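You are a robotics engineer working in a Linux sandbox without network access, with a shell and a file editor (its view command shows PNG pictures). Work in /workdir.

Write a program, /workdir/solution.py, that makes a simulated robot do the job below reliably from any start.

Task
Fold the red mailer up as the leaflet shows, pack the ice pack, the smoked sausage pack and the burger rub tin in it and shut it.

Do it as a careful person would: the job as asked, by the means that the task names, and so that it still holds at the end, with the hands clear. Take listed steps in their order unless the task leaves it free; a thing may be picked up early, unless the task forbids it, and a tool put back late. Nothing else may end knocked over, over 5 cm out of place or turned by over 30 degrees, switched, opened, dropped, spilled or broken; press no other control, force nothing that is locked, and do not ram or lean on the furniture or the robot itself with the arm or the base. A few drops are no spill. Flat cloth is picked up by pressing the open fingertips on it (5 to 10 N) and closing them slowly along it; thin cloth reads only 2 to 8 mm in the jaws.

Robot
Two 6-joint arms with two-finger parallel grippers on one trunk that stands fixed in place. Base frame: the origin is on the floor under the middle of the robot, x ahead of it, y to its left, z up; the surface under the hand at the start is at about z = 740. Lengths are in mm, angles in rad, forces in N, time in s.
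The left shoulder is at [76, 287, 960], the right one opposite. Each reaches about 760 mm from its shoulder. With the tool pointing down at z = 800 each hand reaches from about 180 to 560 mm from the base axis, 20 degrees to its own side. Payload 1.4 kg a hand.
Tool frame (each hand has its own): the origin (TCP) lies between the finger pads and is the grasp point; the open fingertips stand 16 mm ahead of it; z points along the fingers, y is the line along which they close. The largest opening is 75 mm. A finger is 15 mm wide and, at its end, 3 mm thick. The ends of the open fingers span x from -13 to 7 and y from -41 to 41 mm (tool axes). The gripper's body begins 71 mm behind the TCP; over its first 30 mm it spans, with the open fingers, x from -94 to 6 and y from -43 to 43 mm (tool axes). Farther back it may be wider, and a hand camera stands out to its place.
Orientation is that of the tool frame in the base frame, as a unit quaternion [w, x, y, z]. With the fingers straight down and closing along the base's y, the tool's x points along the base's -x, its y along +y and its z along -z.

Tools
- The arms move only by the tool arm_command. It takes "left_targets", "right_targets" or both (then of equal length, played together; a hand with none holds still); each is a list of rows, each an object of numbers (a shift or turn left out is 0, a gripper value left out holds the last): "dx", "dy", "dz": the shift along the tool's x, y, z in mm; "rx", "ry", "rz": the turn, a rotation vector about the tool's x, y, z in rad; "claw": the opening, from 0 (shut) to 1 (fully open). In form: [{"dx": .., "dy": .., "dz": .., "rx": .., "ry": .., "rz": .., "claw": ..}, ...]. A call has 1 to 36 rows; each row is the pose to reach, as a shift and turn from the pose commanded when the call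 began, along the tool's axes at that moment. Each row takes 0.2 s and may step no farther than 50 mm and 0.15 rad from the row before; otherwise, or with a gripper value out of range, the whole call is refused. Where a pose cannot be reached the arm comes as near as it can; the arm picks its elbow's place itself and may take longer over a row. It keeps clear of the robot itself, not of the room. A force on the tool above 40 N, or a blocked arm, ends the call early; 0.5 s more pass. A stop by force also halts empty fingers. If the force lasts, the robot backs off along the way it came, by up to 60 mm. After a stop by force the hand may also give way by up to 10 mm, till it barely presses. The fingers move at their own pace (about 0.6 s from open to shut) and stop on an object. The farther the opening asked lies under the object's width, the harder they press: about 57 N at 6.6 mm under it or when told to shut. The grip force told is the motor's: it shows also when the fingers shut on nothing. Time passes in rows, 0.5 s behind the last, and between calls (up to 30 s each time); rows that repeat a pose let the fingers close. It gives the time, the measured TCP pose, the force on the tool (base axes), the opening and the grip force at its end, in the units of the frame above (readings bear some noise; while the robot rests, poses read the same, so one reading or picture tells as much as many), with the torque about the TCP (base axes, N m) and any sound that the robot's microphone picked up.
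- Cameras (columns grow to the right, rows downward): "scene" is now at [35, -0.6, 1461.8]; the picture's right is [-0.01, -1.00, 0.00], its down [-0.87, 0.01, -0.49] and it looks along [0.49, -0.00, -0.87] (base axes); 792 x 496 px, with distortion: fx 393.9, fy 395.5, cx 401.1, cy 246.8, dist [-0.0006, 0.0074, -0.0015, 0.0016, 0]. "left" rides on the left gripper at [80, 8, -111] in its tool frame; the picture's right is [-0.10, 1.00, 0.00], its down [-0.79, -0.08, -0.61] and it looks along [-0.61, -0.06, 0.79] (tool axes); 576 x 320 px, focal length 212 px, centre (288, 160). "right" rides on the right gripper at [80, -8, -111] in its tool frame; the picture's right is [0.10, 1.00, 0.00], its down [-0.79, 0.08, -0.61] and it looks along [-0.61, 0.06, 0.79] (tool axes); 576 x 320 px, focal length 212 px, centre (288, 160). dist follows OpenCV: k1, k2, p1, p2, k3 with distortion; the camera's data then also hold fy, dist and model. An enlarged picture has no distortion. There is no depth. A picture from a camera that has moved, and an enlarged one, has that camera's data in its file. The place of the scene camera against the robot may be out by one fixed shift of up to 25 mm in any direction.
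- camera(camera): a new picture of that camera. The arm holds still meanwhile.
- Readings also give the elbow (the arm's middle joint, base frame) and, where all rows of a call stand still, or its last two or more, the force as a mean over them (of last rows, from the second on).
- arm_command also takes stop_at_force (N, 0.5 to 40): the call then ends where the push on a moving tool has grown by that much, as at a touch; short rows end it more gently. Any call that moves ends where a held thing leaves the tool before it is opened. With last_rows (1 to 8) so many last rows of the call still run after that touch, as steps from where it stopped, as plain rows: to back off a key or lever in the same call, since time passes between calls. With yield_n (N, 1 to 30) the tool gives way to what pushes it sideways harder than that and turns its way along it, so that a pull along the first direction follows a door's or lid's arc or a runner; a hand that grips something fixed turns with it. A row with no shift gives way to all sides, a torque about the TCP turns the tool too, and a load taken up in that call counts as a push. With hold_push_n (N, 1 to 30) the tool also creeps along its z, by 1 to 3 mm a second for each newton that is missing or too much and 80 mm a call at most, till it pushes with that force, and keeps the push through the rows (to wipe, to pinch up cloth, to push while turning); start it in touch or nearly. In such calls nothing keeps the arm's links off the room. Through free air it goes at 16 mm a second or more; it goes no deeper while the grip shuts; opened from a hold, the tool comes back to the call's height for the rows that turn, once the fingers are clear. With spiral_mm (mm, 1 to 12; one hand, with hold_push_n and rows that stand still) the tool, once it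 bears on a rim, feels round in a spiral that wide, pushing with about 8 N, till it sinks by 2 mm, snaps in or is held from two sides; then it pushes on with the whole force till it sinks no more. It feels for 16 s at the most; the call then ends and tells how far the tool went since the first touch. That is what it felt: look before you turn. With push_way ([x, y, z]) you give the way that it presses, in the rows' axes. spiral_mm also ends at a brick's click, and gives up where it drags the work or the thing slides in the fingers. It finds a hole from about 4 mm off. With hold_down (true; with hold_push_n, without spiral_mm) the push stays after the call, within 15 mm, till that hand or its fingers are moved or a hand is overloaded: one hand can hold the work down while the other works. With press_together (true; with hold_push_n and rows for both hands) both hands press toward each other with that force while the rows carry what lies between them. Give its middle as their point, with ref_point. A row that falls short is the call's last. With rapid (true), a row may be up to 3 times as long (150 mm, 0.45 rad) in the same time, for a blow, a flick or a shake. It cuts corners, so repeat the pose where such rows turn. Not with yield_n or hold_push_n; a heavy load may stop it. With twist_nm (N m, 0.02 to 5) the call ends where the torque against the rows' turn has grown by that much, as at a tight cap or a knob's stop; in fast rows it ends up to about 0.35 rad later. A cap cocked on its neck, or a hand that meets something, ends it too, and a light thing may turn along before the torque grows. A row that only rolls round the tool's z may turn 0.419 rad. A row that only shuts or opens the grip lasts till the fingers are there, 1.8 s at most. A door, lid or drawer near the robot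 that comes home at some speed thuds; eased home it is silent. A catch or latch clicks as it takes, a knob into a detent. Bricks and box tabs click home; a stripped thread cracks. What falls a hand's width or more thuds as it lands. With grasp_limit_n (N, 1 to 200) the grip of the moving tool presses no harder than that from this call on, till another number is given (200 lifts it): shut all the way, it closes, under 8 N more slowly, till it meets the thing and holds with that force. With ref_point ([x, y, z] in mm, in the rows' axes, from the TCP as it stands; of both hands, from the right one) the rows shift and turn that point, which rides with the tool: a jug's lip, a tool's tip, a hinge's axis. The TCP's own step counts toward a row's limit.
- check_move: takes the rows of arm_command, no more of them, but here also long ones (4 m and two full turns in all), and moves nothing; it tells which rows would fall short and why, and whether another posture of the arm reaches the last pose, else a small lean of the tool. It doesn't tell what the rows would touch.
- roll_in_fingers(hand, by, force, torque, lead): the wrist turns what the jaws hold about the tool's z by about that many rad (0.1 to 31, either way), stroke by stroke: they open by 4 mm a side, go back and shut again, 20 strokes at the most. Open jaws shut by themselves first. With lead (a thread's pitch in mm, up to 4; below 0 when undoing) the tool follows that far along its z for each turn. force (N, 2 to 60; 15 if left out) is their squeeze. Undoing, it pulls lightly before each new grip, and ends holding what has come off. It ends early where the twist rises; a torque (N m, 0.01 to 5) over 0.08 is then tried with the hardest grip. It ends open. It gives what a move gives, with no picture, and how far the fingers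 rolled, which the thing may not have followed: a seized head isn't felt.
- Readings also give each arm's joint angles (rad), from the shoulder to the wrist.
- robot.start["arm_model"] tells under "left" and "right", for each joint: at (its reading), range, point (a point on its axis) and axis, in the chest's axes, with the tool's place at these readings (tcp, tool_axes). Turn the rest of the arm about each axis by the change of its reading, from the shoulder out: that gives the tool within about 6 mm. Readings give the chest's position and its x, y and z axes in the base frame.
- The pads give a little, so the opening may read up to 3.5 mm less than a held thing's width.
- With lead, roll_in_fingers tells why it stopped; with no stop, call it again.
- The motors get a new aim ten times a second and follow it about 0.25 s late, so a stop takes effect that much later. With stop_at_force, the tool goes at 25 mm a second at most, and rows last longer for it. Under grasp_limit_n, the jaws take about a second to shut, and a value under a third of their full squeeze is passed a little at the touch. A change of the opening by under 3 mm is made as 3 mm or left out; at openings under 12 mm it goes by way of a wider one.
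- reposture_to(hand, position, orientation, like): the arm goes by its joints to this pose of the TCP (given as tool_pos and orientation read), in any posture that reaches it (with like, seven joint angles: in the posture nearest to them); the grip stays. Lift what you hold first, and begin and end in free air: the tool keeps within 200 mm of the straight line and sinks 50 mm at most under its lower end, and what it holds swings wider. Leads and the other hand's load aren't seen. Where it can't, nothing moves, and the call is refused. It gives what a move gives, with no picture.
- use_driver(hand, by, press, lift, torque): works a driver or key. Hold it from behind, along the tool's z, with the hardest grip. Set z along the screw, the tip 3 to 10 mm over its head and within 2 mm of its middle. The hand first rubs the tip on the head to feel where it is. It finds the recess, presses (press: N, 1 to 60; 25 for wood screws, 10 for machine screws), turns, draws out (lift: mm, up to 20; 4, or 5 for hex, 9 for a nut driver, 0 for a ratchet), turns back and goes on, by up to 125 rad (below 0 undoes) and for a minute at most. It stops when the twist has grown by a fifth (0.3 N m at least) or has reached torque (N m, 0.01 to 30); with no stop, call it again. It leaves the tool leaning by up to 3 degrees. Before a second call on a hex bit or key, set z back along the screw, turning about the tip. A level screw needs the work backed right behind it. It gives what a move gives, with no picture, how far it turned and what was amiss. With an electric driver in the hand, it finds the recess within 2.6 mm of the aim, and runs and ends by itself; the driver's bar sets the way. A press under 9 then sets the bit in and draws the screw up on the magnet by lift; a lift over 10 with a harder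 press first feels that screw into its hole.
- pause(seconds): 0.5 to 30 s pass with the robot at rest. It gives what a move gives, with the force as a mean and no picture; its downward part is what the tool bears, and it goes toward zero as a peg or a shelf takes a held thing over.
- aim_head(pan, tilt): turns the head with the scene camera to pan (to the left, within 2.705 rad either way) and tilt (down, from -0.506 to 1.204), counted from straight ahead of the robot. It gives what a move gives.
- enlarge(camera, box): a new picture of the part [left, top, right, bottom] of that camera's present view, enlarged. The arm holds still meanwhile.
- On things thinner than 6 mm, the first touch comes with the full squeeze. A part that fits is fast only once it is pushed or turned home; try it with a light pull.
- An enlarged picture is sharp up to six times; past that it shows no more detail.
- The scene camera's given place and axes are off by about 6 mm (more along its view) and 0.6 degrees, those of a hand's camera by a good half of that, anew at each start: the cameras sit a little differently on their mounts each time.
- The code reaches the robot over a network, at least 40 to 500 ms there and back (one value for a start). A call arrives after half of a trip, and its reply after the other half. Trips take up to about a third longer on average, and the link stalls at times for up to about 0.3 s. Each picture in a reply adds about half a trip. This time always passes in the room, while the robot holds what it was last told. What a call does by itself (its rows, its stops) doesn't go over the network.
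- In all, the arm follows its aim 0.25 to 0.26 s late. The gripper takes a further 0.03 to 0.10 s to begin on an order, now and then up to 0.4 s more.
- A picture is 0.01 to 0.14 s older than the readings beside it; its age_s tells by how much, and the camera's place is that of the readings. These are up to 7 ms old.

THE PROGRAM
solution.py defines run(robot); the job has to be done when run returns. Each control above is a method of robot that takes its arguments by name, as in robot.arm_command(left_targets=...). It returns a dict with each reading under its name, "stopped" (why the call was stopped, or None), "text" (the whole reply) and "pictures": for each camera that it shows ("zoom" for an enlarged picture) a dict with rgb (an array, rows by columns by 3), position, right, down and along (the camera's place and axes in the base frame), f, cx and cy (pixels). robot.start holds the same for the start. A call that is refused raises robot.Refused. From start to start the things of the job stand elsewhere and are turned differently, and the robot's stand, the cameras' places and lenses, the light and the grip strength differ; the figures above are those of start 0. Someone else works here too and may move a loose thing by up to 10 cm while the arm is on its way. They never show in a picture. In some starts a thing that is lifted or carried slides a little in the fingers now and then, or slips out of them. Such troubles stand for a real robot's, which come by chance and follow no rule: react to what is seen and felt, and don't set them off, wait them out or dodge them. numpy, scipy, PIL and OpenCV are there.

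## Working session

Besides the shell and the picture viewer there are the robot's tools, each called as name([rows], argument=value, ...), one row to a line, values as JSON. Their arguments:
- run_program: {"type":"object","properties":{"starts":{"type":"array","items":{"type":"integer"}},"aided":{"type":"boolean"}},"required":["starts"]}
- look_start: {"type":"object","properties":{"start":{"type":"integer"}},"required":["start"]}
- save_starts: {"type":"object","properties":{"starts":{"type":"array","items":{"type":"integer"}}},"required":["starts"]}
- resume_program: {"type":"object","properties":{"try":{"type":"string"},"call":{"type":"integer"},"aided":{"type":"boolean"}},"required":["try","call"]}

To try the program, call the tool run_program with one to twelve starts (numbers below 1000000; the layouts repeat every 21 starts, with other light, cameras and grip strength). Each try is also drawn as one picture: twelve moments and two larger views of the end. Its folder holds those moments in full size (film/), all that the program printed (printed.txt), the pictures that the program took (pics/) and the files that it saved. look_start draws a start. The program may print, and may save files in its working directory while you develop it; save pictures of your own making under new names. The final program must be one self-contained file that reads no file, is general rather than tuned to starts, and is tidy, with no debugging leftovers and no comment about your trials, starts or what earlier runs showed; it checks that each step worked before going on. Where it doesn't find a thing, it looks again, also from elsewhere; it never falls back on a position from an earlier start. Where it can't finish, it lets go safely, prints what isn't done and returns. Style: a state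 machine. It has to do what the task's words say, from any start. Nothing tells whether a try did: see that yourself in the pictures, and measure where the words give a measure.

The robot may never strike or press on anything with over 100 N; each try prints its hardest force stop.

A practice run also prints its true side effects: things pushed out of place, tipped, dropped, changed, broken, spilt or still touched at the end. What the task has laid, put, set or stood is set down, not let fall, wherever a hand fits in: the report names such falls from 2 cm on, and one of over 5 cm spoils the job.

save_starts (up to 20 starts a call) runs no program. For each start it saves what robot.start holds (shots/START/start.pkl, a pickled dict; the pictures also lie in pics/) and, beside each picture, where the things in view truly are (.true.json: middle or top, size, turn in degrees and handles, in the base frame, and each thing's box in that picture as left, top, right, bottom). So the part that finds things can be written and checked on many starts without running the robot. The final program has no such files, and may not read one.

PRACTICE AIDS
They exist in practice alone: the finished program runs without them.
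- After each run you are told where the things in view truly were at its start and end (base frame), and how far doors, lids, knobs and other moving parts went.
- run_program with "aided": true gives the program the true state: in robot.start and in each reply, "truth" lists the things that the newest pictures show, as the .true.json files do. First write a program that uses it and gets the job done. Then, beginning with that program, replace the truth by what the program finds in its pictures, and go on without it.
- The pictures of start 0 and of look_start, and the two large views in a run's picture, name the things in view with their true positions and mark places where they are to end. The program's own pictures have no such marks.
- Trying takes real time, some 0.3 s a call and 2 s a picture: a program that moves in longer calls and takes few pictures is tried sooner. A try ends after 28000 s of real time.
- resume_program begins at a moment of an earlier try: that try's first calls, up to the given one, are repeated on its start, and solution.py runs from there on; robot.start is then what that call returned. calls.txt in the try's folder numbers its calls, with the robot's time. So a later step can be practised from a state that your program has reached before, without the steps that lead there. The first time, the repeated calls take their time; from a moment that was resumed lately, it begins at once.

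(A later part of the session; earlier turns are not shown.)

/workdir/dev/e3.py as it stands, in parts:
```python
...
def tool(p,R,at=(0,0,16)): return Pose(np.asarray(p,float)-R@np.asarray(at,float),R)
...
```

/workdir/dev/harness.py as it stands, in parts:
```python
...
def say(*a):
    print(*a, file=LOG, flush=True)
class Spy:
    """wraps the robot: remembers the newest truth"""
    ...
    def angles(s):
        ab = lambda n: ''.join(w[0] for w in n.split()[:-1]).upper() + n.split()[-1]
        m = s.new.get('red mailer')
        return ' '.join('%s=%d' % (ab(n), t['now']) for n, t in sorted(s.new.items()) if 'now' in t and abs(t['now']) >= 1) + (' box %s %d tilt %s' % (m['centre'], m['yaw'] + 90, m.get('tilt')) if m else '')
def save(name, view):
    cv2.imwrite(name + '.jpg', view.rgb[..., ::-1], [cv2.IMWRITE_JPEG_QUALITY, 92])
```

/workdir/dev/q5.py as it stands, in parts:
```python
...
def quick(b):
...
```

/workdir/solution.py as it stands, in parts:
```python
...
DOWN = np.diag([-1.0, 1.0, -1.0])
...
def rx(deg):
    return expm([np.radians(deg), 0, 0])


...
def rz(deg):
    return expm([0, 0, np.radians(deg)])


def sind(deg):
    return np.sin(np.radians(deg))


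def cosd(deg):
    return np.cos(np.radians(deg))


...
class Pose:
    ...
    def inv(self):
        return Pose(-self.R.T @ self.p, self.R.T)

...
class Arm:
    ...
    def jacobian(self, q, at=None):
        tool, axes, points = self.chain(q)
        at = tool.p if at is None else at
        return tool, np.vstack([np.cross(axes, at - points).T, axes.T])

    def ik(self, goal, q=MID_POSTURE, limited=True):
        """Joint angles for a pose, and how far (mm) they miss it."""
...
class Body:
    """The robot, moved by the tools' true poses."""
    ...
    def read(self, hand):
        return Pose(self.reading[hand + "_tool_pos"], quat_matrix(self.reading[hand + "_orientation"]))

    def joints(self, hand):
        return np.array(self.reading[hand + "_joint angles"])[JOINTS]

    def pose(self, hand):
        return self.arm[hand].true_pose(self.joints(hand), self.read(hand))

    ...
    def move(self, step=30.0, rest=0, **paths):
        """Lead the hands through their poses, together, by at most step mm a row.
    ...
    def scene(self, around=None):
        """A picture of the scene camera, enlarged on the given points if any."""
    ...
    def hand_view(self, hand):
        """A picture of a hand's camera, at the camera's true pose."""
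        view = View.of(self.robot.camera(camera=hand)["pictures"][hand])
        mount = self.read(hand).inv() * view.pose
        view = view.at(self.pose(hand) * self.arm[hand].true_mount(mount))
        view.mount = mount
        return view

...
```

View /tmp/a.png

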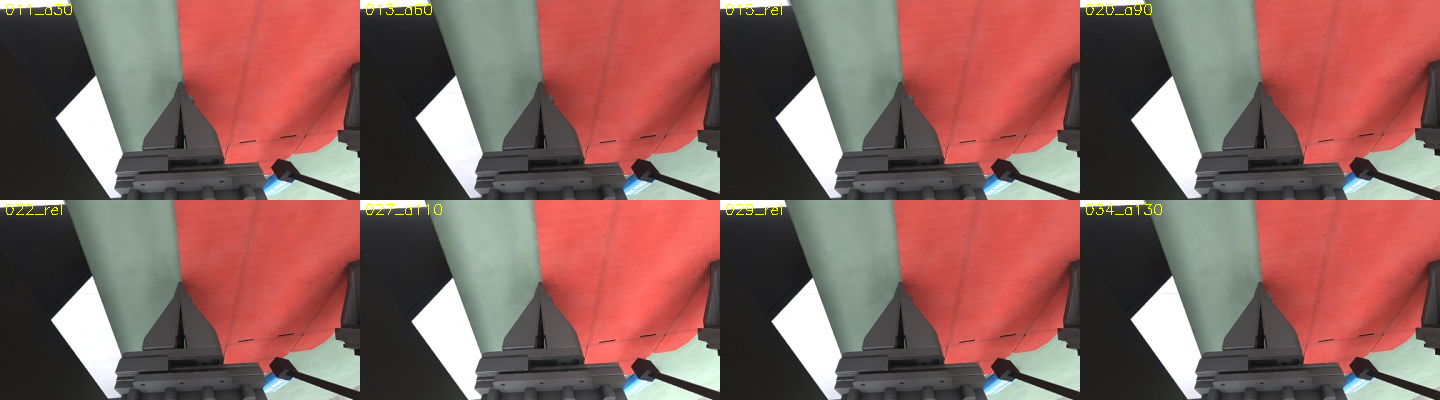

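```bash
cd /workdir
cat > dev/e5.py <<'E'
def run(robot):
    robot=Spy(robot); b=Body(robot); S=[]
    send=b.send
    def send2(rows,o):
        r=send(rows,o)
        for h in rows: S.append((h,b.arm[h].ik(b.command[h],b.posture[h],False)[0],b.arm[h].ik(b.read(h),b.joints(h),False)[0],b.arm[h].jacobian(b.joints(h))[1],b.reading[h+'_wrist_force'],b.reading[h+'_torque']))
        pickle.dump(S,open('S.pkl','wb')); return r
    b.send=send2
    box=quick(b)
    def T(p,R,at=(0,0,16)): return box*tool(p,R,at)
    def rep(tag,h='left',at=(0,0,16),pic=None):
        v=b.scene(box([[-150,-260,0],[-150,260,0],[200,260,0],[200,-260,0]])) if pic is None else b.hand_view(pic)
        save('%03d_%s'%(robot.n,tag),v)
        say(robot.n,'t',robot.clock,tag,'tip',box.inv()(b.pose(h)(at)),'goal',box.inv()(b.goal[h](at)),'F',b.reading[h+'_wrist_force'],'|',robot.angles())
    Rh=rx(25)@rz(90)@DOWN
    b.move(40,right=[(T([15,-85,80],Rh,(6,0,16)),1),T([15,-85,12],Rh,(6,0,16))])
    b.move(10,rest=2,right=T([15,-85,-25],Rh,(6,0,16))); say('hold',box.inv()(b.pose('right')([6,0,16])),b.reading['right_wrist_force'])
    at=(0,3,16); v=60
    R=rx(-15)@rz(-90)@DOWN; at=(6,3,16)
    P=lambda a,r: T([-66.5-r*cosd(a),v,r*sind(a)-(3 if a==0 else 0)],R,at)
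    b.move(40,left=[(T([-150,v,80],R,at),0),T([-146,v,10],R,at)])
    b.move(5,left=[P(0,80),P(0,45)]); rep('push',at=at,pic='left')
    b.move(5,left=[P(a,48) for a in (10,20,30)]); rep('a30',at=at,pic='left')
    b.move(5,left=[P(a,52) for a in (45,60)]); rep('a60',at=at,pic='left')
    b.move(10,left=P(50,95)); rep('rel',at=at,pic='left')
    robot.pause(seconds=5); rep('wait',at=at,pic='left')
    for goal in (90,110,130,150):
        a0=robot.T['front wall']['now']
        if a0<5: return
        b.move(15,left=[P(a0,100),T([-66.5-68*cosd(a0)-14,v,min(48,68*sind(a0)-8)],R,at)])
        path=[P(a,52) for a in range(int(a0),60,10)]+[P(a,52) for a in range(70,goal+1,10)]
        b.move(6,left=path); rep('a%d'%goal,at=at,pic='left')
        b.move(15,left=[P(goal-25,60),P(max(40,goal-60),100)]); rep('rel',at=at,pic='left')
        robot.pause(seconds=10); rep('wait',at=at,pic='left')
    robot.pause(seconds=30); rep('wait',at=at,pic='left')
E
cat src/[a-d]_*.py dev/harness.py dev/e3.py dev/q5.py dev/e5.py > solution.py
```

```text
(no output)
```

run_program(starts=[5], aided=true)

```text
start 5: the program ran to its end; ended at 33 s after 17 calls; force stops 0; side effects: order box is still touched; picture: runs/014_start5/film.png
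truly, at the start (base frame, mm): red mailer middle [392.0, 21.0, 741.0], turned -81.0 degrees; ice pack middle [523.0, -243.0, 749.0], turned 84.0 degrees; red mailer inside top [396.0, 22.0, 743.0], turned -81.0 degrees; smoked sausage pack middle [309.0, 390.0, 749.0], turned 0.0 degrees; burger rub tin middle [394.0, -354.0, 749.0], turned -58.0 degrees; red mailer right front ear middle [317.0, -128.0, 741.0], turned to -0.0 degrees (shut 90.0, open 0.0); red mailer right wall top middle [422.0, -156.0, 741.0], turned to 0.0 degrees (shut 90.0, open 0.0); red mailer right inner wall middle [428.0, -192.0, 741.0], turned to 0.0 degrees (shut 90.0, open 0.0); red mailer right outer wall middle [416.0, -119.0, 741.0], turned to 0.0 degrees (shut 90.0, open 0.0); red mailer left front ear middle [272.0, 138.0, 741.0], turned to -0.0 degrees (shut 90.0, open 0.0); red mailer left outer wall middle [369.0, 162.0, 741.0], turned to 0.0 degrees (shut 90.0, open 0.0); red mailer left wall top middle [363.0, 199.0, 741.0], turned to 0.0 degrees (shut 90.0, open 0.0); red mailer right back ear middle [513.0, -96.0, 741.0], turned to 0.0 degrees (shut 90.0, open 0.0); red mailer front wall middle [293.0, 5.0, 741.0], turned to 0.0 degrees (shut 90.0, open 0.0); red mailer left inner wall middle [357.0, 235.0, 741.0], turned to 0.0 degrees (shut 90.0, open 0.0); red mailer left back ear middle [468.0, 171.0, 741.0], turned to 0.0 degrees (shut 90.0, open 0.0)
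truly, at the end (base frame, mm): red mailer middle [396.0, 23.0, 741.0], turned -81.0 degrees; ice pack middle [523.0, -243.0, 749.0], turned 84.0 degrees; red mailer inside top [400.0, 24.0, 743.0], turned -81.0 degrees; smoked sausage pack middle [309.0, 390.0, 749.0], turned 0.0 degrees; burger rub tin middle [394.0, -354.0, 749.0], turned -58.0 degrees; red mailer right outer wall middle [417.0, -118.0, 742.0], turned to 0.0 degrees (shut 90.0, open 0.0); red mailer right wall top middle [423.0, -155.0, 742.0], turned to -0.0 degrees (shut 90.0, open 0.0); red mailer right back ear middle [514.0, -95.0, 742.0], turned to 0.0 degrees (shut 90.0, open 0.0); red mailer front wall middle [296.0, 8.0, 742.0], turned to 1.3 degrees (shut 90.0, open 0.0); red mailer left front ear middle [277.0, 142.0, 742.0], turned to 0.0 degrees (shut 90.0, open 0.0); red mailer right front ear middle [318.0, -125.0, 742.0], turned to 0.0 degrees (shut 90.0, open 0.0); red mailer back wall middle [495.0, 38.0, 741.0], turned to 0.0 degrees (shut 90.0, open 0.0); red mailer right inner wall middle [428.0, -191.0, 742.0], turned to -0.0 degrees (shut 90.0, open 0.0); red mailer left outer wall middle [374.0, 164.0, 741.0], turned to -0.0 degrees (shut 90.0, open 0.0); red mailer right lid wing middle [612.0, -68.0, 742.0], turned to 0.0 degrees (shut 90.0, open 0.0); red mailer left wall top middle [369.0, 201.0, 741.0], turned to 0.0 degrees (shut 90.0, open 0.0)
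truly, parts that move: red mailer right front ear turns from 90 (shut) to 0 (open) degrees: -0 at the start, -0 to -0 on the way, 0 at the end; red mailer right wall top turns from 90 (shut) to 0 (open) degrees: 0 at the start, 0 to 0 on the way, -0 at the end; red mailer right inner wall turns from 90 (shut) to 0 (open) degrees: 0 at the start, 0 to 0 on the way, -0 at the end; red mailer right outer wall turns from 90 (shut) to 0 (open) degrees: 0 at the start, 0 to 0 on the way, 0 at the end; red mailer left front ear turns from 90 (shut) to 0 (open) degrees: -0 at the start, -0 to -0 on the way, 0 at the end; red mailer left outer wall turns from 90 (shut) to 0 (open) degrees: 0 at the start, 0 to 0 on the way, -0 at the end; red mailer left wall top turns from 90 (shut) to 0 (open) degrees: 0 at the start, 0 to 0 on the way, 0 at the end; red mailer right back ear turns from 90 (shut) to 0 (open) degrees: 0 at the start, 0 to 0 on the way, 0 at the end
```

```bash
cd /workdir; d=$(ls -d runs/* | tail -1); cat $d/log.txt | cut -c1-200; python3 - $d <<'E'
import pickle,sys,numpy as np
S=pickle.load(open(sys.argv[1]+'/S.pkl','rb'))
dq=np.array([s[1]-s[2] for s in S]); tau=np.array([-s[3].T@np.r_[np.array(s[4])/1000,s[5]] for s in S])
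for j in range(6):
    k=dq[:,j]@tau[:,j]/(dq[:,j]@dq[:,j]); print(j,'k',round(k,1),'rms tau',tau[:,j].std().round(2),'res',(tau[:,j]-k*dq[:,j]).std().round(2),'dq deg',np.degrees(dq[:,j].std()).round(2))
E
```

```text
hold [ 14.1 -85.7   1.3] [-6.2, -5.2, 12.4]
9 t 17.5 push tip [-135.5   59.4    0.1] goal [-111.5   60.    -3. ] F [-5.5, 0.1, 5.0] |  box [393.0, 22.0, 741.0] 9 tilt 0
11 t 20.3 a30 tip [-112.9   60.3   21.3] goal [-108.1   60.    24. ] F [0.0, 0.0, 0.4] | Fwall=1 box [396.0, 23.0, 741.0] 9 tilt 0
13 t 23.0 a60 tip [-95.6  60.5  42.4] goal [-92.5  60.   45. ] F [0.4, -1.8, -2.2] | Fwall=1 box [396.0, 23.0, 741.0] 9 tilt 0
15 t 25.5 rel tip [-128.1   59.1   72.7] goal [-127.6   60.    72.8] F [-1.9, 3.9, -1.3] | Fwall=1 box [396.0, 23.0, 741.0] 9 tilt 0
17 t 31.9 wait tip [-128.1   59.1   72.7] goal [-127.6   60.    72.8] F [-1.9, 3.9, -1.3] | Fwall=1 box [396.0, 23.0, 741.0] 9 tilt 0
0 k 55.7 rms tau 0.45 res 0.32 dq deg 0.35
1 k 43.1 rms tau 1.23 res 0.62 dq deg 1.22
2 k 73.6 rms tau 0.79 res 0.72 dq deg 0.41
3 k 22.5 rms tau 0.62 res 0.51 dq deg 1.37
4 k 11.1 rms tau 0.27 res 0.14 dq deg 1.38
5 k 11.7 rms tau 0.12 res 0.11 dq deg 0.41
```

```bash
cd /workdir; ls; ls src dev tools runs
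```

```text
dev
pics
runs
shots
solution.py
src
start0
tools
dev:
base.py
bot0.py
e1.py
e2.py
e3.py
e4.py
e5.py
flat.py
harness.py
mk12.py
q0.py
q12.py
q5.py

runs:
002_start0
003_start0
004_start7
005_start7
006_start7
007_start7
008_start7
009_start0
009_start12
009_start5
010_start12
011_start5
012_start5
013_start5
014_start5

src:
a_math.py
b_arm.py
c_view.py
d_body.py

tools:
mont.py
```

```bash
cd /workdir; cat src/a_math.py src/b_arm.py
```

```text
import cv2
import numpy as np
from scipy.ndimage import gaussian_filter, map_coordinates
from scipy.spatial.transform import Rotation

TABLE = 740.0                 # height of the work top
HANDS = ("left", "right")
SIDE = {"left": 1, "right": -1}
DOWN = np.diag([-1.0, 1.0, -1.0])


# ---------------------------------------------------------------- rotations

def vec(*a):
    return np.array(a, float)


def unit(v):
    v = np.asarray(v, float)
    return v / np.linalg.norm(v)


def expm(w):
    return cv2.Rodrigues(np.asarray(w, float))[0]


def logm(R):
    return Rotation.from_matrix(R).as_rotvec()


def rx(deg):
    return expm([np.radians(deg), 0, 0])


def ry(deg):
    return expm([0, np.radians(deg), 0])


def rz(deg):
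    return expm([0, 0, np.radians(deg)])


def sind(deg):
    return np.sin(np.radians(deg))


def cosd(deg):
    return np.cos(np.radians(deg))


def wrap(deg, period=360.0):
    return (deg + period / 2) % period - period / 2


def quat_matrix(q):
    return Rotation.from_quat([q[1], q[2], q[3], q[0]]).as_matrix()


class Pose:
    """A rigid frame: place p and axes R."""

    def __init__(self, p, R):
        self.p, self.R = np.asarray(p, float), np.asarray(R, float)

    def __mul__(self, other):
        return Pose(self.p + self.R @ other.p, self.R @ other.R)

    def __call__(self, points):
        return np.asarray(points, float) @ self.R.T + self.p

    def inv(self):
        return Pose(-self.R.T @ self.p, self.R.T)

    def shifted(self, *d):
        return Pose(self.p + np.ravel(d), self.R)

    def moved(self, x):
        """Shifted by x[:3] and turned by x[3:] about its own origin, in the outer axes."""
        return Pose(self.p + x[:3], expm(x[3:]) @ self.R)

    def minus(self, other):
        return np.r_[self.p - other.p, logm(self.R @ other.R.T)]

    def yaw(self):
        return np.degrees(np.arctan2(self.R[1, 0], self.R[0, 0]))


# ---------------------------------------------------------------- arm model

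JOINTS = [0, 1, 3, 4, 5, 6]
MID_POSTURE = vec(0.5, 0.9, 1.3, 0.7, 1.57, 0.0)


class Arm:
    """Kinematics of one arm, and a model of how far it lies from its readings."""

    # spread of the error terms: joint offsets, joint gains, sag, camera mount, base shift
    SPREAD = np.r_[np.radians([2, 4, 4, 4, 3, 3]), np.radians([2, 1.5, 1.5, 1, 1, 1]),
                   np.radians([0.3, 0.4, 0.6, 0.6]), [3, 3, 3], np.radians([0.4] * 3), [18, 18, 3]]
    PLAY = np.radians([0.15, 0.12, 0.15, 0.25, 0.3, 0.3])

    def __init__(self, name, start):
        model, chest = start["arm_model"][name], np.array(start["chest position"])
        self.name = name
        self.q0 = np.array(model["at"])[JOINTS]
        self.limits = np.array(model["range"])[JOINTS]
        self.points = np.array(model["point"])[JOINTS] + chest
        self.axes = np.array([unit(a) for a in np.array(model["axis"])[JOINTS]])
        self.tool0 = Pose(np.array(model["tcp"]) + chest,
                          Rotation.from_matrix(np.array(model["tool_axes"]).T).as_matrix())
        self.base = self.points[0]
        self.terms = np.zeros(len(self.SPREAD))
        self.sightings = []
        self.tip_sightings = []

    def chain(self, q):
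        R, t, axes, points = np.eye(3), np.zeros(3), [], []
        for axis, point, turn in zip(self.axes, self.points, q - self.q0):
            axes.append(R @ axis)
            points.append(R @ point + t)
            r = expm(axis * turn)
            t, R = t + R @ (point - r @ point), R @ r
        return Pose(t, R) * self.tool0, np.array(axes), np.array(points)

    def fk(self, q):
        return self.chain(q)[0]

    def jacobian(self, q, at=None):
        tool, axes, points = self.chain(q)
        at = tool.p if at is None else at
        return tool, np.vstack([np.cross(axes, at - points).T, axes.T])

    def ik(self, goal, q=MID_POSTURE, limited=True):
        """Joint angles for a pose, and how far (mm) they miss it."""
        q, weight = np.array(q, float), vec(1, 1, 1, 200, 200, 200)
        for _ in range(60):
            tool, J = self.jacobian(q)
            miss = np.r_[goal.p - tool.p, cv2.Rodrigues(goal.R @ tool.R.T)[0].ravel()] * weight
            if np.linalg.norm(miss) < 0.05:
                break
            J = J * weight[:, None]
            step = np.linalg.solve(J.T @ J + 25 * np.eye(6), J.T @ miss)
            q += step * min(1.0, 0.4 / np.abs(step).max())
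            if limited:
                q = np.clip(q, self.limits[:, 0], self.limits[:, 1])
        return q, np.linalg.norm(miss)

    def features(self, q):
        """The joints' errors are features(q) @ terms[:16]."""
        tool, axes, points = self.chain(q)
        masses = [(1.0, (points[1] + points[2]) / 2, 2), (1.0, (points[2] + points[3]) / 2, 3),
                  (0.4, points[4], 4), (0.4, points[5], 5), (0.6, tool([-35, 0, -85]), 6)]
        load = [sum(0.0098 * m * (axes[j][1] * (c - points[j])[0] - axes[j][0] * (c - points[j])[1])
                    for m, c, last in masses if j < last) for j in range(6)]
        return np.hstack([np.eye(6), np.diag(q - MID_POSTURE), np.diag(load)[:, 1:5]])

    def true_pose(self, q, read):
        """Where the tool really is, given the joint angles and the pose that it reads."""
        real = self.fk(q + self.features(q) @ self.terms[:16])
        return (real * self.fk(q).inv() * read).shifted(self.terms[22:25])

    def aim(self, goal, q):
        """The pose to command, with its joint angles, so that the tool really gets to goal."""
        real, _ = self.ik(goal.shifted(-self.terms[22:25]), q, limited=False)
        q = real.copy()
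        for _ in range(2):
            q = real - self.features(q) @ self.terms[:16]
        return self.fk(q), q

    def true_mount(self, mount):
        return mount.moved(self.terms[16:22])

    def calibrate(self):
        """Fit the error terms to the camera poses and the fingertips that were seen."""
        for round_ in range(5):
            A, b = np.diag(self.SPREAD ** -2.0), -self.terms / self.SPREAD ** 2
            for q, read, mount, seen, spread in self.sightings:
                tool, F = self.true_pose(q, read), self.features(q)
                camera = tool * self.true_mount(mount)
                J = self.jacobian(q + F @ self.terms[:16], camera.p - self.terms[22:25])[1]
                H = np.hstack([J @ F, np.kron(np.eye(2), tool.R), np.eye(6)[:, :3]])
                W = np.linalg.inv(spread + (J * self.PLAY ** 2) @ J.T)
                miss = seen.minus(camera)
                if round_ > 1:
                    W = W / (1 + miss @ W @ miss / 15)
                A, b = A + H.T @ W @ H, b + H.T @ W @ miss
            for lens, mount, tips, pixels in self.tip_sightings:
                def project(x):
                    return lens.at(mount.moved(x)).project(tips).ravel()
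                H = np.zeros((pixels.size, len(b)))
                H[:, 16:22] = slopes(project, self.terms[16:22], [0.1] * 3 + [1e-3] * 3)
                A, b = A + H.T @ H / 0.5, b + H.T @ (pixels.ravel() - project(self.terms[16:22])) / 0.5
            self.terms = self.terms + np.linalg.solve(A, b)


def slopes(f, x, steps):
    base = f(x)
    return np.stack([(f(x + h * e) - base) / h for h, e in zip(steps, np.eye(len(x)))], 1)
```

```bash
cd /workdir; cat src/c_view.py src/d_body.py
```

```text
# ---------------------------------------------------------------- pictures

class View:
    """An undistorted picture with the pose of its camera."""

    def __init__(self, rgb, f, centre, pose):
        self.rgb, self.f, self.centre, self.pose = rgb, np.asarray(f, float), np.asarray(centre, float), pose

    @classmethod
    def of(cls, picture):
        rgb, f = picture["rgb"], (picture["f"], picture.get("fy", picture["f"]))
        centre = (picture["cx"], picture["cy"])
        if picture.get("dist") is not None:
            K = np.array([[f[0], 0, centre[0] - 0.5], [0, f[1], centre[1] - 0.5], [0, 0, 1]])
            rgb = cv2.undistort(rgb, K, np.asarray(picture["dist"], float))
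        axes = np.array([picture["right"], picture["down"], picture["along"]]).T
        return cls(rgb, f, centre, Pose(picture["position"], Rotation.from_matrix(axes).as_matrix()))

    def at(self, pose):
        return View(self.rgb, self.f, self.centre, pose)

    def depth(self, points):
        return (points - self.pose.p) @ self.pose.R[:, 2]

    def project(self, points):
        local = (points - self.pose.p) @ self.pose.R
        return local[..., :2] / np.maximum(local[..., 2:], 1.0) * self.f + self.centre - 0.5

    def on_plane(self, pixels, z):
        flat = (np.asarray(pixels, float) + 0.5 - self.centre) / self.f
        rays = np.concatenate([flat, np.ones_like(flat[..., :1])], -1) @ self.pose.R.T
        return self.pose.p + rays * (z - self.pose.p[2]) / rays[..., 2:]

    def top_view(self, xs, ys, z):
        """The picture as it lies on a level plane: rows along x, columns along y."""
        X, Y = np.meshgrid(xs, ys, indexing="ij")
        points = np.stack([X, Y, np.full(X.shape, z)], -1)
        pixels = self.project(points).astype("f4")
        pixels[self.depth(points) < 10] = -10
        return cv2.remap(self.rgb, pixels[..., 0], pixels[..., 1], cv2.INTER_LINEAR)


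def redness(rgb):
    rgb = rgb.astype("f4")
    return (rgb[..., 0] - rgb[..., 1]) / (rgb[..., 0] + rgb[..., 1] + 20)


def sample(image, pixels):
    return map_coordinates(image, [pixels[..., 1], pixels[..., 0]], order=1, cval=np.nan)


# ---------------------------------------------------------------- the flat blank
# Mailer frame: origin in the middle of the floor, on the table; x to the lid, y to the left.

CARD = 2.8
HALF_OUTLINE = [
    (325.7, 0), (325.7, 70), (324, 78.4), (319.3, 85.6), (312.1, 90.4), (303.7, 92.1), (264.5, 92.1),
    (264.5, 97.5), (256.6, 97.5), (236.8, 155.8), (192, 155.8), (174, 145.5), (159.5, 134.3), (146, 120),
    (139.5, 107.5), (137.8, 97.5), (134.9, 97.5), (134.9, 105), (132.7, 105), (130, 142), (116.7, 167.2),
    (74.5, 167.2), (70, 163), (70, 107), (67.9, 107), (67.9, 176.9), (63.5, 176.9), (60.4, 248.8),
    (-60.4, 248.8), (-63.5, 176.9), (-67.9, 176.9), (-67.9, 107), (-70, 107), (-70, 163), (-74.5, 167.2),
    (-116.7, 167.2), (-130, 142), (-132.7, 105), (-134.1, 105), (-134.1, 11), (-127, 8), (-123.5, 0)]
OUTLINE = np.array(HALF_OUTLINE + [(x, -y) for x, y in HALF_OUTLINE[-2:0:-1]], float)


def outline_samples():
    """Points along the blank's free edges, and the way out of the card at each."""
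    points, normals = [], []
    for a, b in zip(OUTLINE, np.roll(OUTLINE, -1, 0)):
        length = np.linalg.norm(b - a)
        if length < 7:
            continue
        along = (b - a) / length
        for t in np.linspace(2.5, length - 2.5, int(length / 5)):
            x, y = a + along * t
            in_slit = (64 < abs(x) < 72 and 100 < abs(y) < 168) or (130 < x < 141 and abs(y) < 115)
            on_tab = abs(y) > 248 and 20 < abs(x) < 51
            if not (in_slit or on_tab):
                points.append((x, y, CARD))
                normals.append((along[1], -along[0], 0))
    return np.array(points), np.array(normals)


EDGE_POINTS, EDGE_NORMALS = outline_samples()


def fit_blank(view, blank, reaches=(24, 16, 10, 5, 3, 3)):
    """Move the camera until the flat blank's outline lies on the picture's.

    Gives the camera's pose, its covariance and the number of edge points that agree."""
    points, normals = blank(EDGE_POINTS), EDGE_NORMALS @ blank.R.T
    smooth = gaussian_filter(view.rgb.astype("f4"), (0.6, 0.6, 0))
    red, light = smooth[..., 0] - smooth[..., 1], smooth.max(2)
    level = max(np.percentile(red, 97), 20.0)
    pose, rows = view.pose, np.arange(len(points))
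    for reach in reaches:
        now = view.at(pose)
        pixels = now.project(points)
        along = now.project(points + 0.5 * np.cross([0, 0, 1], normals)) - pixels
        across = along[:, ::-1] * [1, -1] / (np.linalg.norm(along, axis=1)[:, None] + 1e-9)
        across *= np.sign(((now.project(points + 0.5 * normals) - pixels) * across).sum(1))[:, None]
        steps = np.arange(-reach - 3, reach + 3.01, 0.5)
        line = pixels[:, None] + across[:, None] * steps[None, :, None]
        r, bright = sample(red, line), sample(light, line)
        drop = np.nan_to_num(r[:, :-2] - r[:, 2:])
        k = 5 + drop[:, 5:-6].argmax(1)
        good = ((now.depth(points) > 20) & (drop[rows, k] > 0.1 * level) & (r[rows, k - 4] > 0.4 * level)
                & (r[rows, k + 7] < 0.2 * level) & (bright[rows, k + 7] > 0.42 * bright[rows, k - 4]))
        if good.sum() < 20:
            return view.pose, None, 0
        a, b, c = drop[rows, k - 1], drop[rows, k], drop[rows, k + 1]
        peak = np.clip(0.25 * (a - c) / np.minimum(a - 2 * b + c, -1e-6), -0.5, 0.5)
        found = (pixels + across * (steps[k + 1] + peak)[:, None])[good]
        for _ in range(3):
            def misses(x):
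                return ((view.at(pose.moved(x)).project(points[good]) - found) * across[good]).sum(1)
            miss, J = misses(np.zeros(6)), slopes(misses, np.zeros(6), [0.1] * 3 + [1e-3] * 3)
            weight = 1 / (1 + (miss / max(0.5, reach / 4)) ** 2)
            A = J.T @ (J * weight[:, None]) + np.diag([1e-2] * 3 + [1e2] * 3)
            pose = pose.moved(-np.linalg.solve(A, J.T @ (weight * miss)))
    return pose, np.linalg.inv(A), int((np.abs(miss) < 0.7).sum())


def search_blank(view):
    """The flat blank's rough pose, found anywhere on the table, and how well it matches (0 to 1)."""
    cell = 5.0
    xs, ys = np.arange(-150, 1000, cell), np.arange(-750, 750, cell)
    top = view.top_view(xs, ys, TABLE + CARD)
    red = redness(top)
    known = top.max(2) > 0.3 * np.median(top.max(2)[red > 0.25]) if (red > 0.25).any() else red > 1
    score = np.where(red > 0.25, 1.0, np.where(known & (red < 0), -1.0, 0.0)).astype("f4")
    best = (-np.inf, None)
    for yaw in range(-180, 180, 3):
        corners = (OUTLINE @ rz(yaw)[:2, :2].T / cell + 72)[:, ::-1]
        mask = cv2.fillPoly(np.zeros((145, 145), "u1"), [np.round(corners * 8).astype("i4")], 1, shift=3)
        rim = cv2.dilate(mask, np.ones((7, 7), "u1")) - mask
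        match = cv2.matchTemplate(score, mask.astype("f4") - rim, cv2.TM_CCORR) / (mask.sum() + rim.sum())
        i, j = np.unravel_index(match.argmax(), match.shape)
        if match[i, j] > best[0]:
            best = (match[i, j], Pose([xs[i + 72], ys[j + 72], TABLE], rz(yaw)))
    return best[1], best[0]


FINGERTIPS = np.array([[6, -39.7, 16], [6, 39.7, 16]])


def find_fingertips(views, mount):
    """Pixels of the two open fingertips, from pictures of one hand's camera with the blank behind them."""
    light = np.mean([v.rgb.max(2) for v in views], 0)
    pixels = []
    for u, v in np.round(views[0].at(mount).project(FINGERTIPS)).astype(int):
        patch = light[v - 16:v + 22, u - 18:u + 19]
        dark, back = np.percentile(patch, 4), np.median(patch[:6])
        finger = np.clip((back - patch) / max(back - dark, 1.0), 0, 1)
        finger[finger < 0.35] = 0
        width = finger.sum(1)
        narrow = np.flatnonzero(width < 1.5)
        if back - dark < 25 or not len(narrow) or narrow[-1] > len(width) - 8:
            return None
        row = narrow[-1] + 1
        top = row - (width[row] - 1.5) / (width[row] - width[row - 1])
        column = (finger[row:row + 3] * np.arange(37)).sum() / finger[row:row + 3].sum()
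        pixels.append((u - 18 + column, v - 16 + top))
    return np.array(pixels)


# ---------------------------------------------------------------- moving and looking

class Body:
    """The robot, moved by the tools' true poses."""

    def __init__(self, robot):
        self.robot = robot
        self.reading = robot.start
        self.arm = {h: Arm(h, robot.start) for h in HANDS}
        self.command = {h: self.read(h) for h in HANDS}
        self.posture = {h: self.joints(h) for h in HANDS}
        self.goal = {h: self.pose(h) for h in HANDS}
        self.claw = {h: robot.start[h + "_grip_width"] / 75 for h in HANDS}
        self.head_turn, self.head_shift = np.eye(3), np.zeros(3)

    def read(self, hand):
        return Pose(self.reading[hand + "_tool_pos"], quat_matrix(self.reading[hand + "_orientation"]))

    def joints(self, hand):
        return np.array(self.reading[hand + "_joint angles"])[JOINTS]

    def pose(self, hand):
        return self.arm[hand].true_pose(self.joints(hand), self.read(hand))

    def width(self, hand):
        return self.reading[hand + "_grip_width"]

    def recalibrate(self, hand):
        arm = self.arm[hand]
        arm.calibrate()
        self.goal[hand] = arm.true_pose(self.posture[hand], self.command[hand])

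    def move(self, step=30.0, rest=0, **paths):
        """Lead the hands through their poses, together, by at most step mm a row.

        A path's entry is a pose, or a pose and the opening (0 to 1) to have there."""
        options = {k: paths.pop(k) for k in list(paths) if k not in HANDS}
        paths = {h: p if isinstance(p, list) else [p] for h, p in paths.items()}
        rows = {h: [] for h in paths}
        for leg in range(max(map(len, paths.values()))):
            ends = {h: p[min(leg, len(p) - 1)] for h, p in paths.items()}
            ends = {h: e if isinstance(e, tuple) else (e, self.claw[h]) for h, e in ends.items()}
            ways = {h: ends[h][0].minus(self.goal[h]) for h in paths}
            count = max(max(np.linalg.norm(w[:3]) / step, np.linalg.norm(w[3:]) / min(0.125, step / 100))
                        for w in ways.values())
            count = max(1, int(np.ceil(count)))
            for h in paths:
                for i in range(1, count + 1):
                    aim, self.posture[h] = self.arm[h].aim(self.goal[h].moved(ways[h] * i / count), self.posture[h])
                    rows[h].append((aim, self.claw[h] + (ends[h][1] - self.claw[h]) * i / count))
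                self.goal[h], self.claw[h] = ends[h]
        rows = {h: r + r[-1:] * rest for h, r in rows.items()}
        total = len(next(iter(rows.values())))
        for first in range(0, total, 36):
            if not self.send({h: r[first:first + 36] for h, r in rows.items()}, options):
                return False
        return True

    def send(self, rows, options):
        targets = {}
        for h, poses in rows.items():
            targets[h + "_targets"] = []
            for pose, claw in poses:
                local = self.command[h].inv() * pose
                row = dict(zip(("dx", "dy", "dz", "rx", "ry", "rz"), map(float, np.r_[local.p, logm(local.R)])))
                targets[h + "_targets"].append(dict(row, claw=float(np.clip(claw, 0, 1))))
            self.command[h] = poses[-1][0]
        self.reading = self.robot.arm_command(**targets, **options)
        short = [h for h in rows if self.reading["stopped"] or h + " hand out of reach" in self.reading["text"]]
        for h in short:
            self.command[h], self.posture[h], self.goal[h] = self.read(h), self.joints(h), self.pose(h)
        return not short

    def settle(self, **goals):
        """Take out what the joints' friction leaves between the free hands and their goals."""
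        for _ in range(3):
            misses = {h: g.minus(self.pose(h)) for h, g in goals.items()}
            misses = {h: m for h, m in misses.items() if np.linalg.norm(m[:3]) > 1.5}
            if not misses:
                return
            self.move(**{h: self.goal[h].moved(np.clip(0.7 * m, -6, 6) * [1, 1, 1, 0, 0, 0]) for h, m in misses.items()})

    def scene(self, around=None):
        """A picture of the scene camera, enlarged on the given points if any."""
        if around is None:
            picture = self.robot.camera(camera="scene")["pictures"]["scene"]
        else:
            pixels = self.whole.project(np.asarray(around, float))
            size = np.array(self.whole.rgb.shape[1::-1])
            low, high = np.clip(pixels.min(0) - 8, 0, size - 40), np.clip(pixels.max(0) + 8, 40, size)
            picture = self.robot.enlarge(camera="scene", box=[int(v) for v in np.r_[low, high]])["pictures"]["zoom"]
        view = View.of(picture)
        view.pose = Pose(view.pose.p + self.head_shift, view.pose.R @ self.head_turn)
        if around is None:
            self.whole = view
        return view

    def hand_view(self, hand):
        """A picture of a hand's camera, at the camera's true pose."""
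        view = View.of(self.robot.camera(camera=hand)["pictures"][hand])
        mount = self.read(hand).inv() * view.pose
        view = view.at(self.pose(hand) * self.arm[hand].true_mount(mount))
        view.mount = mount
        return view
```

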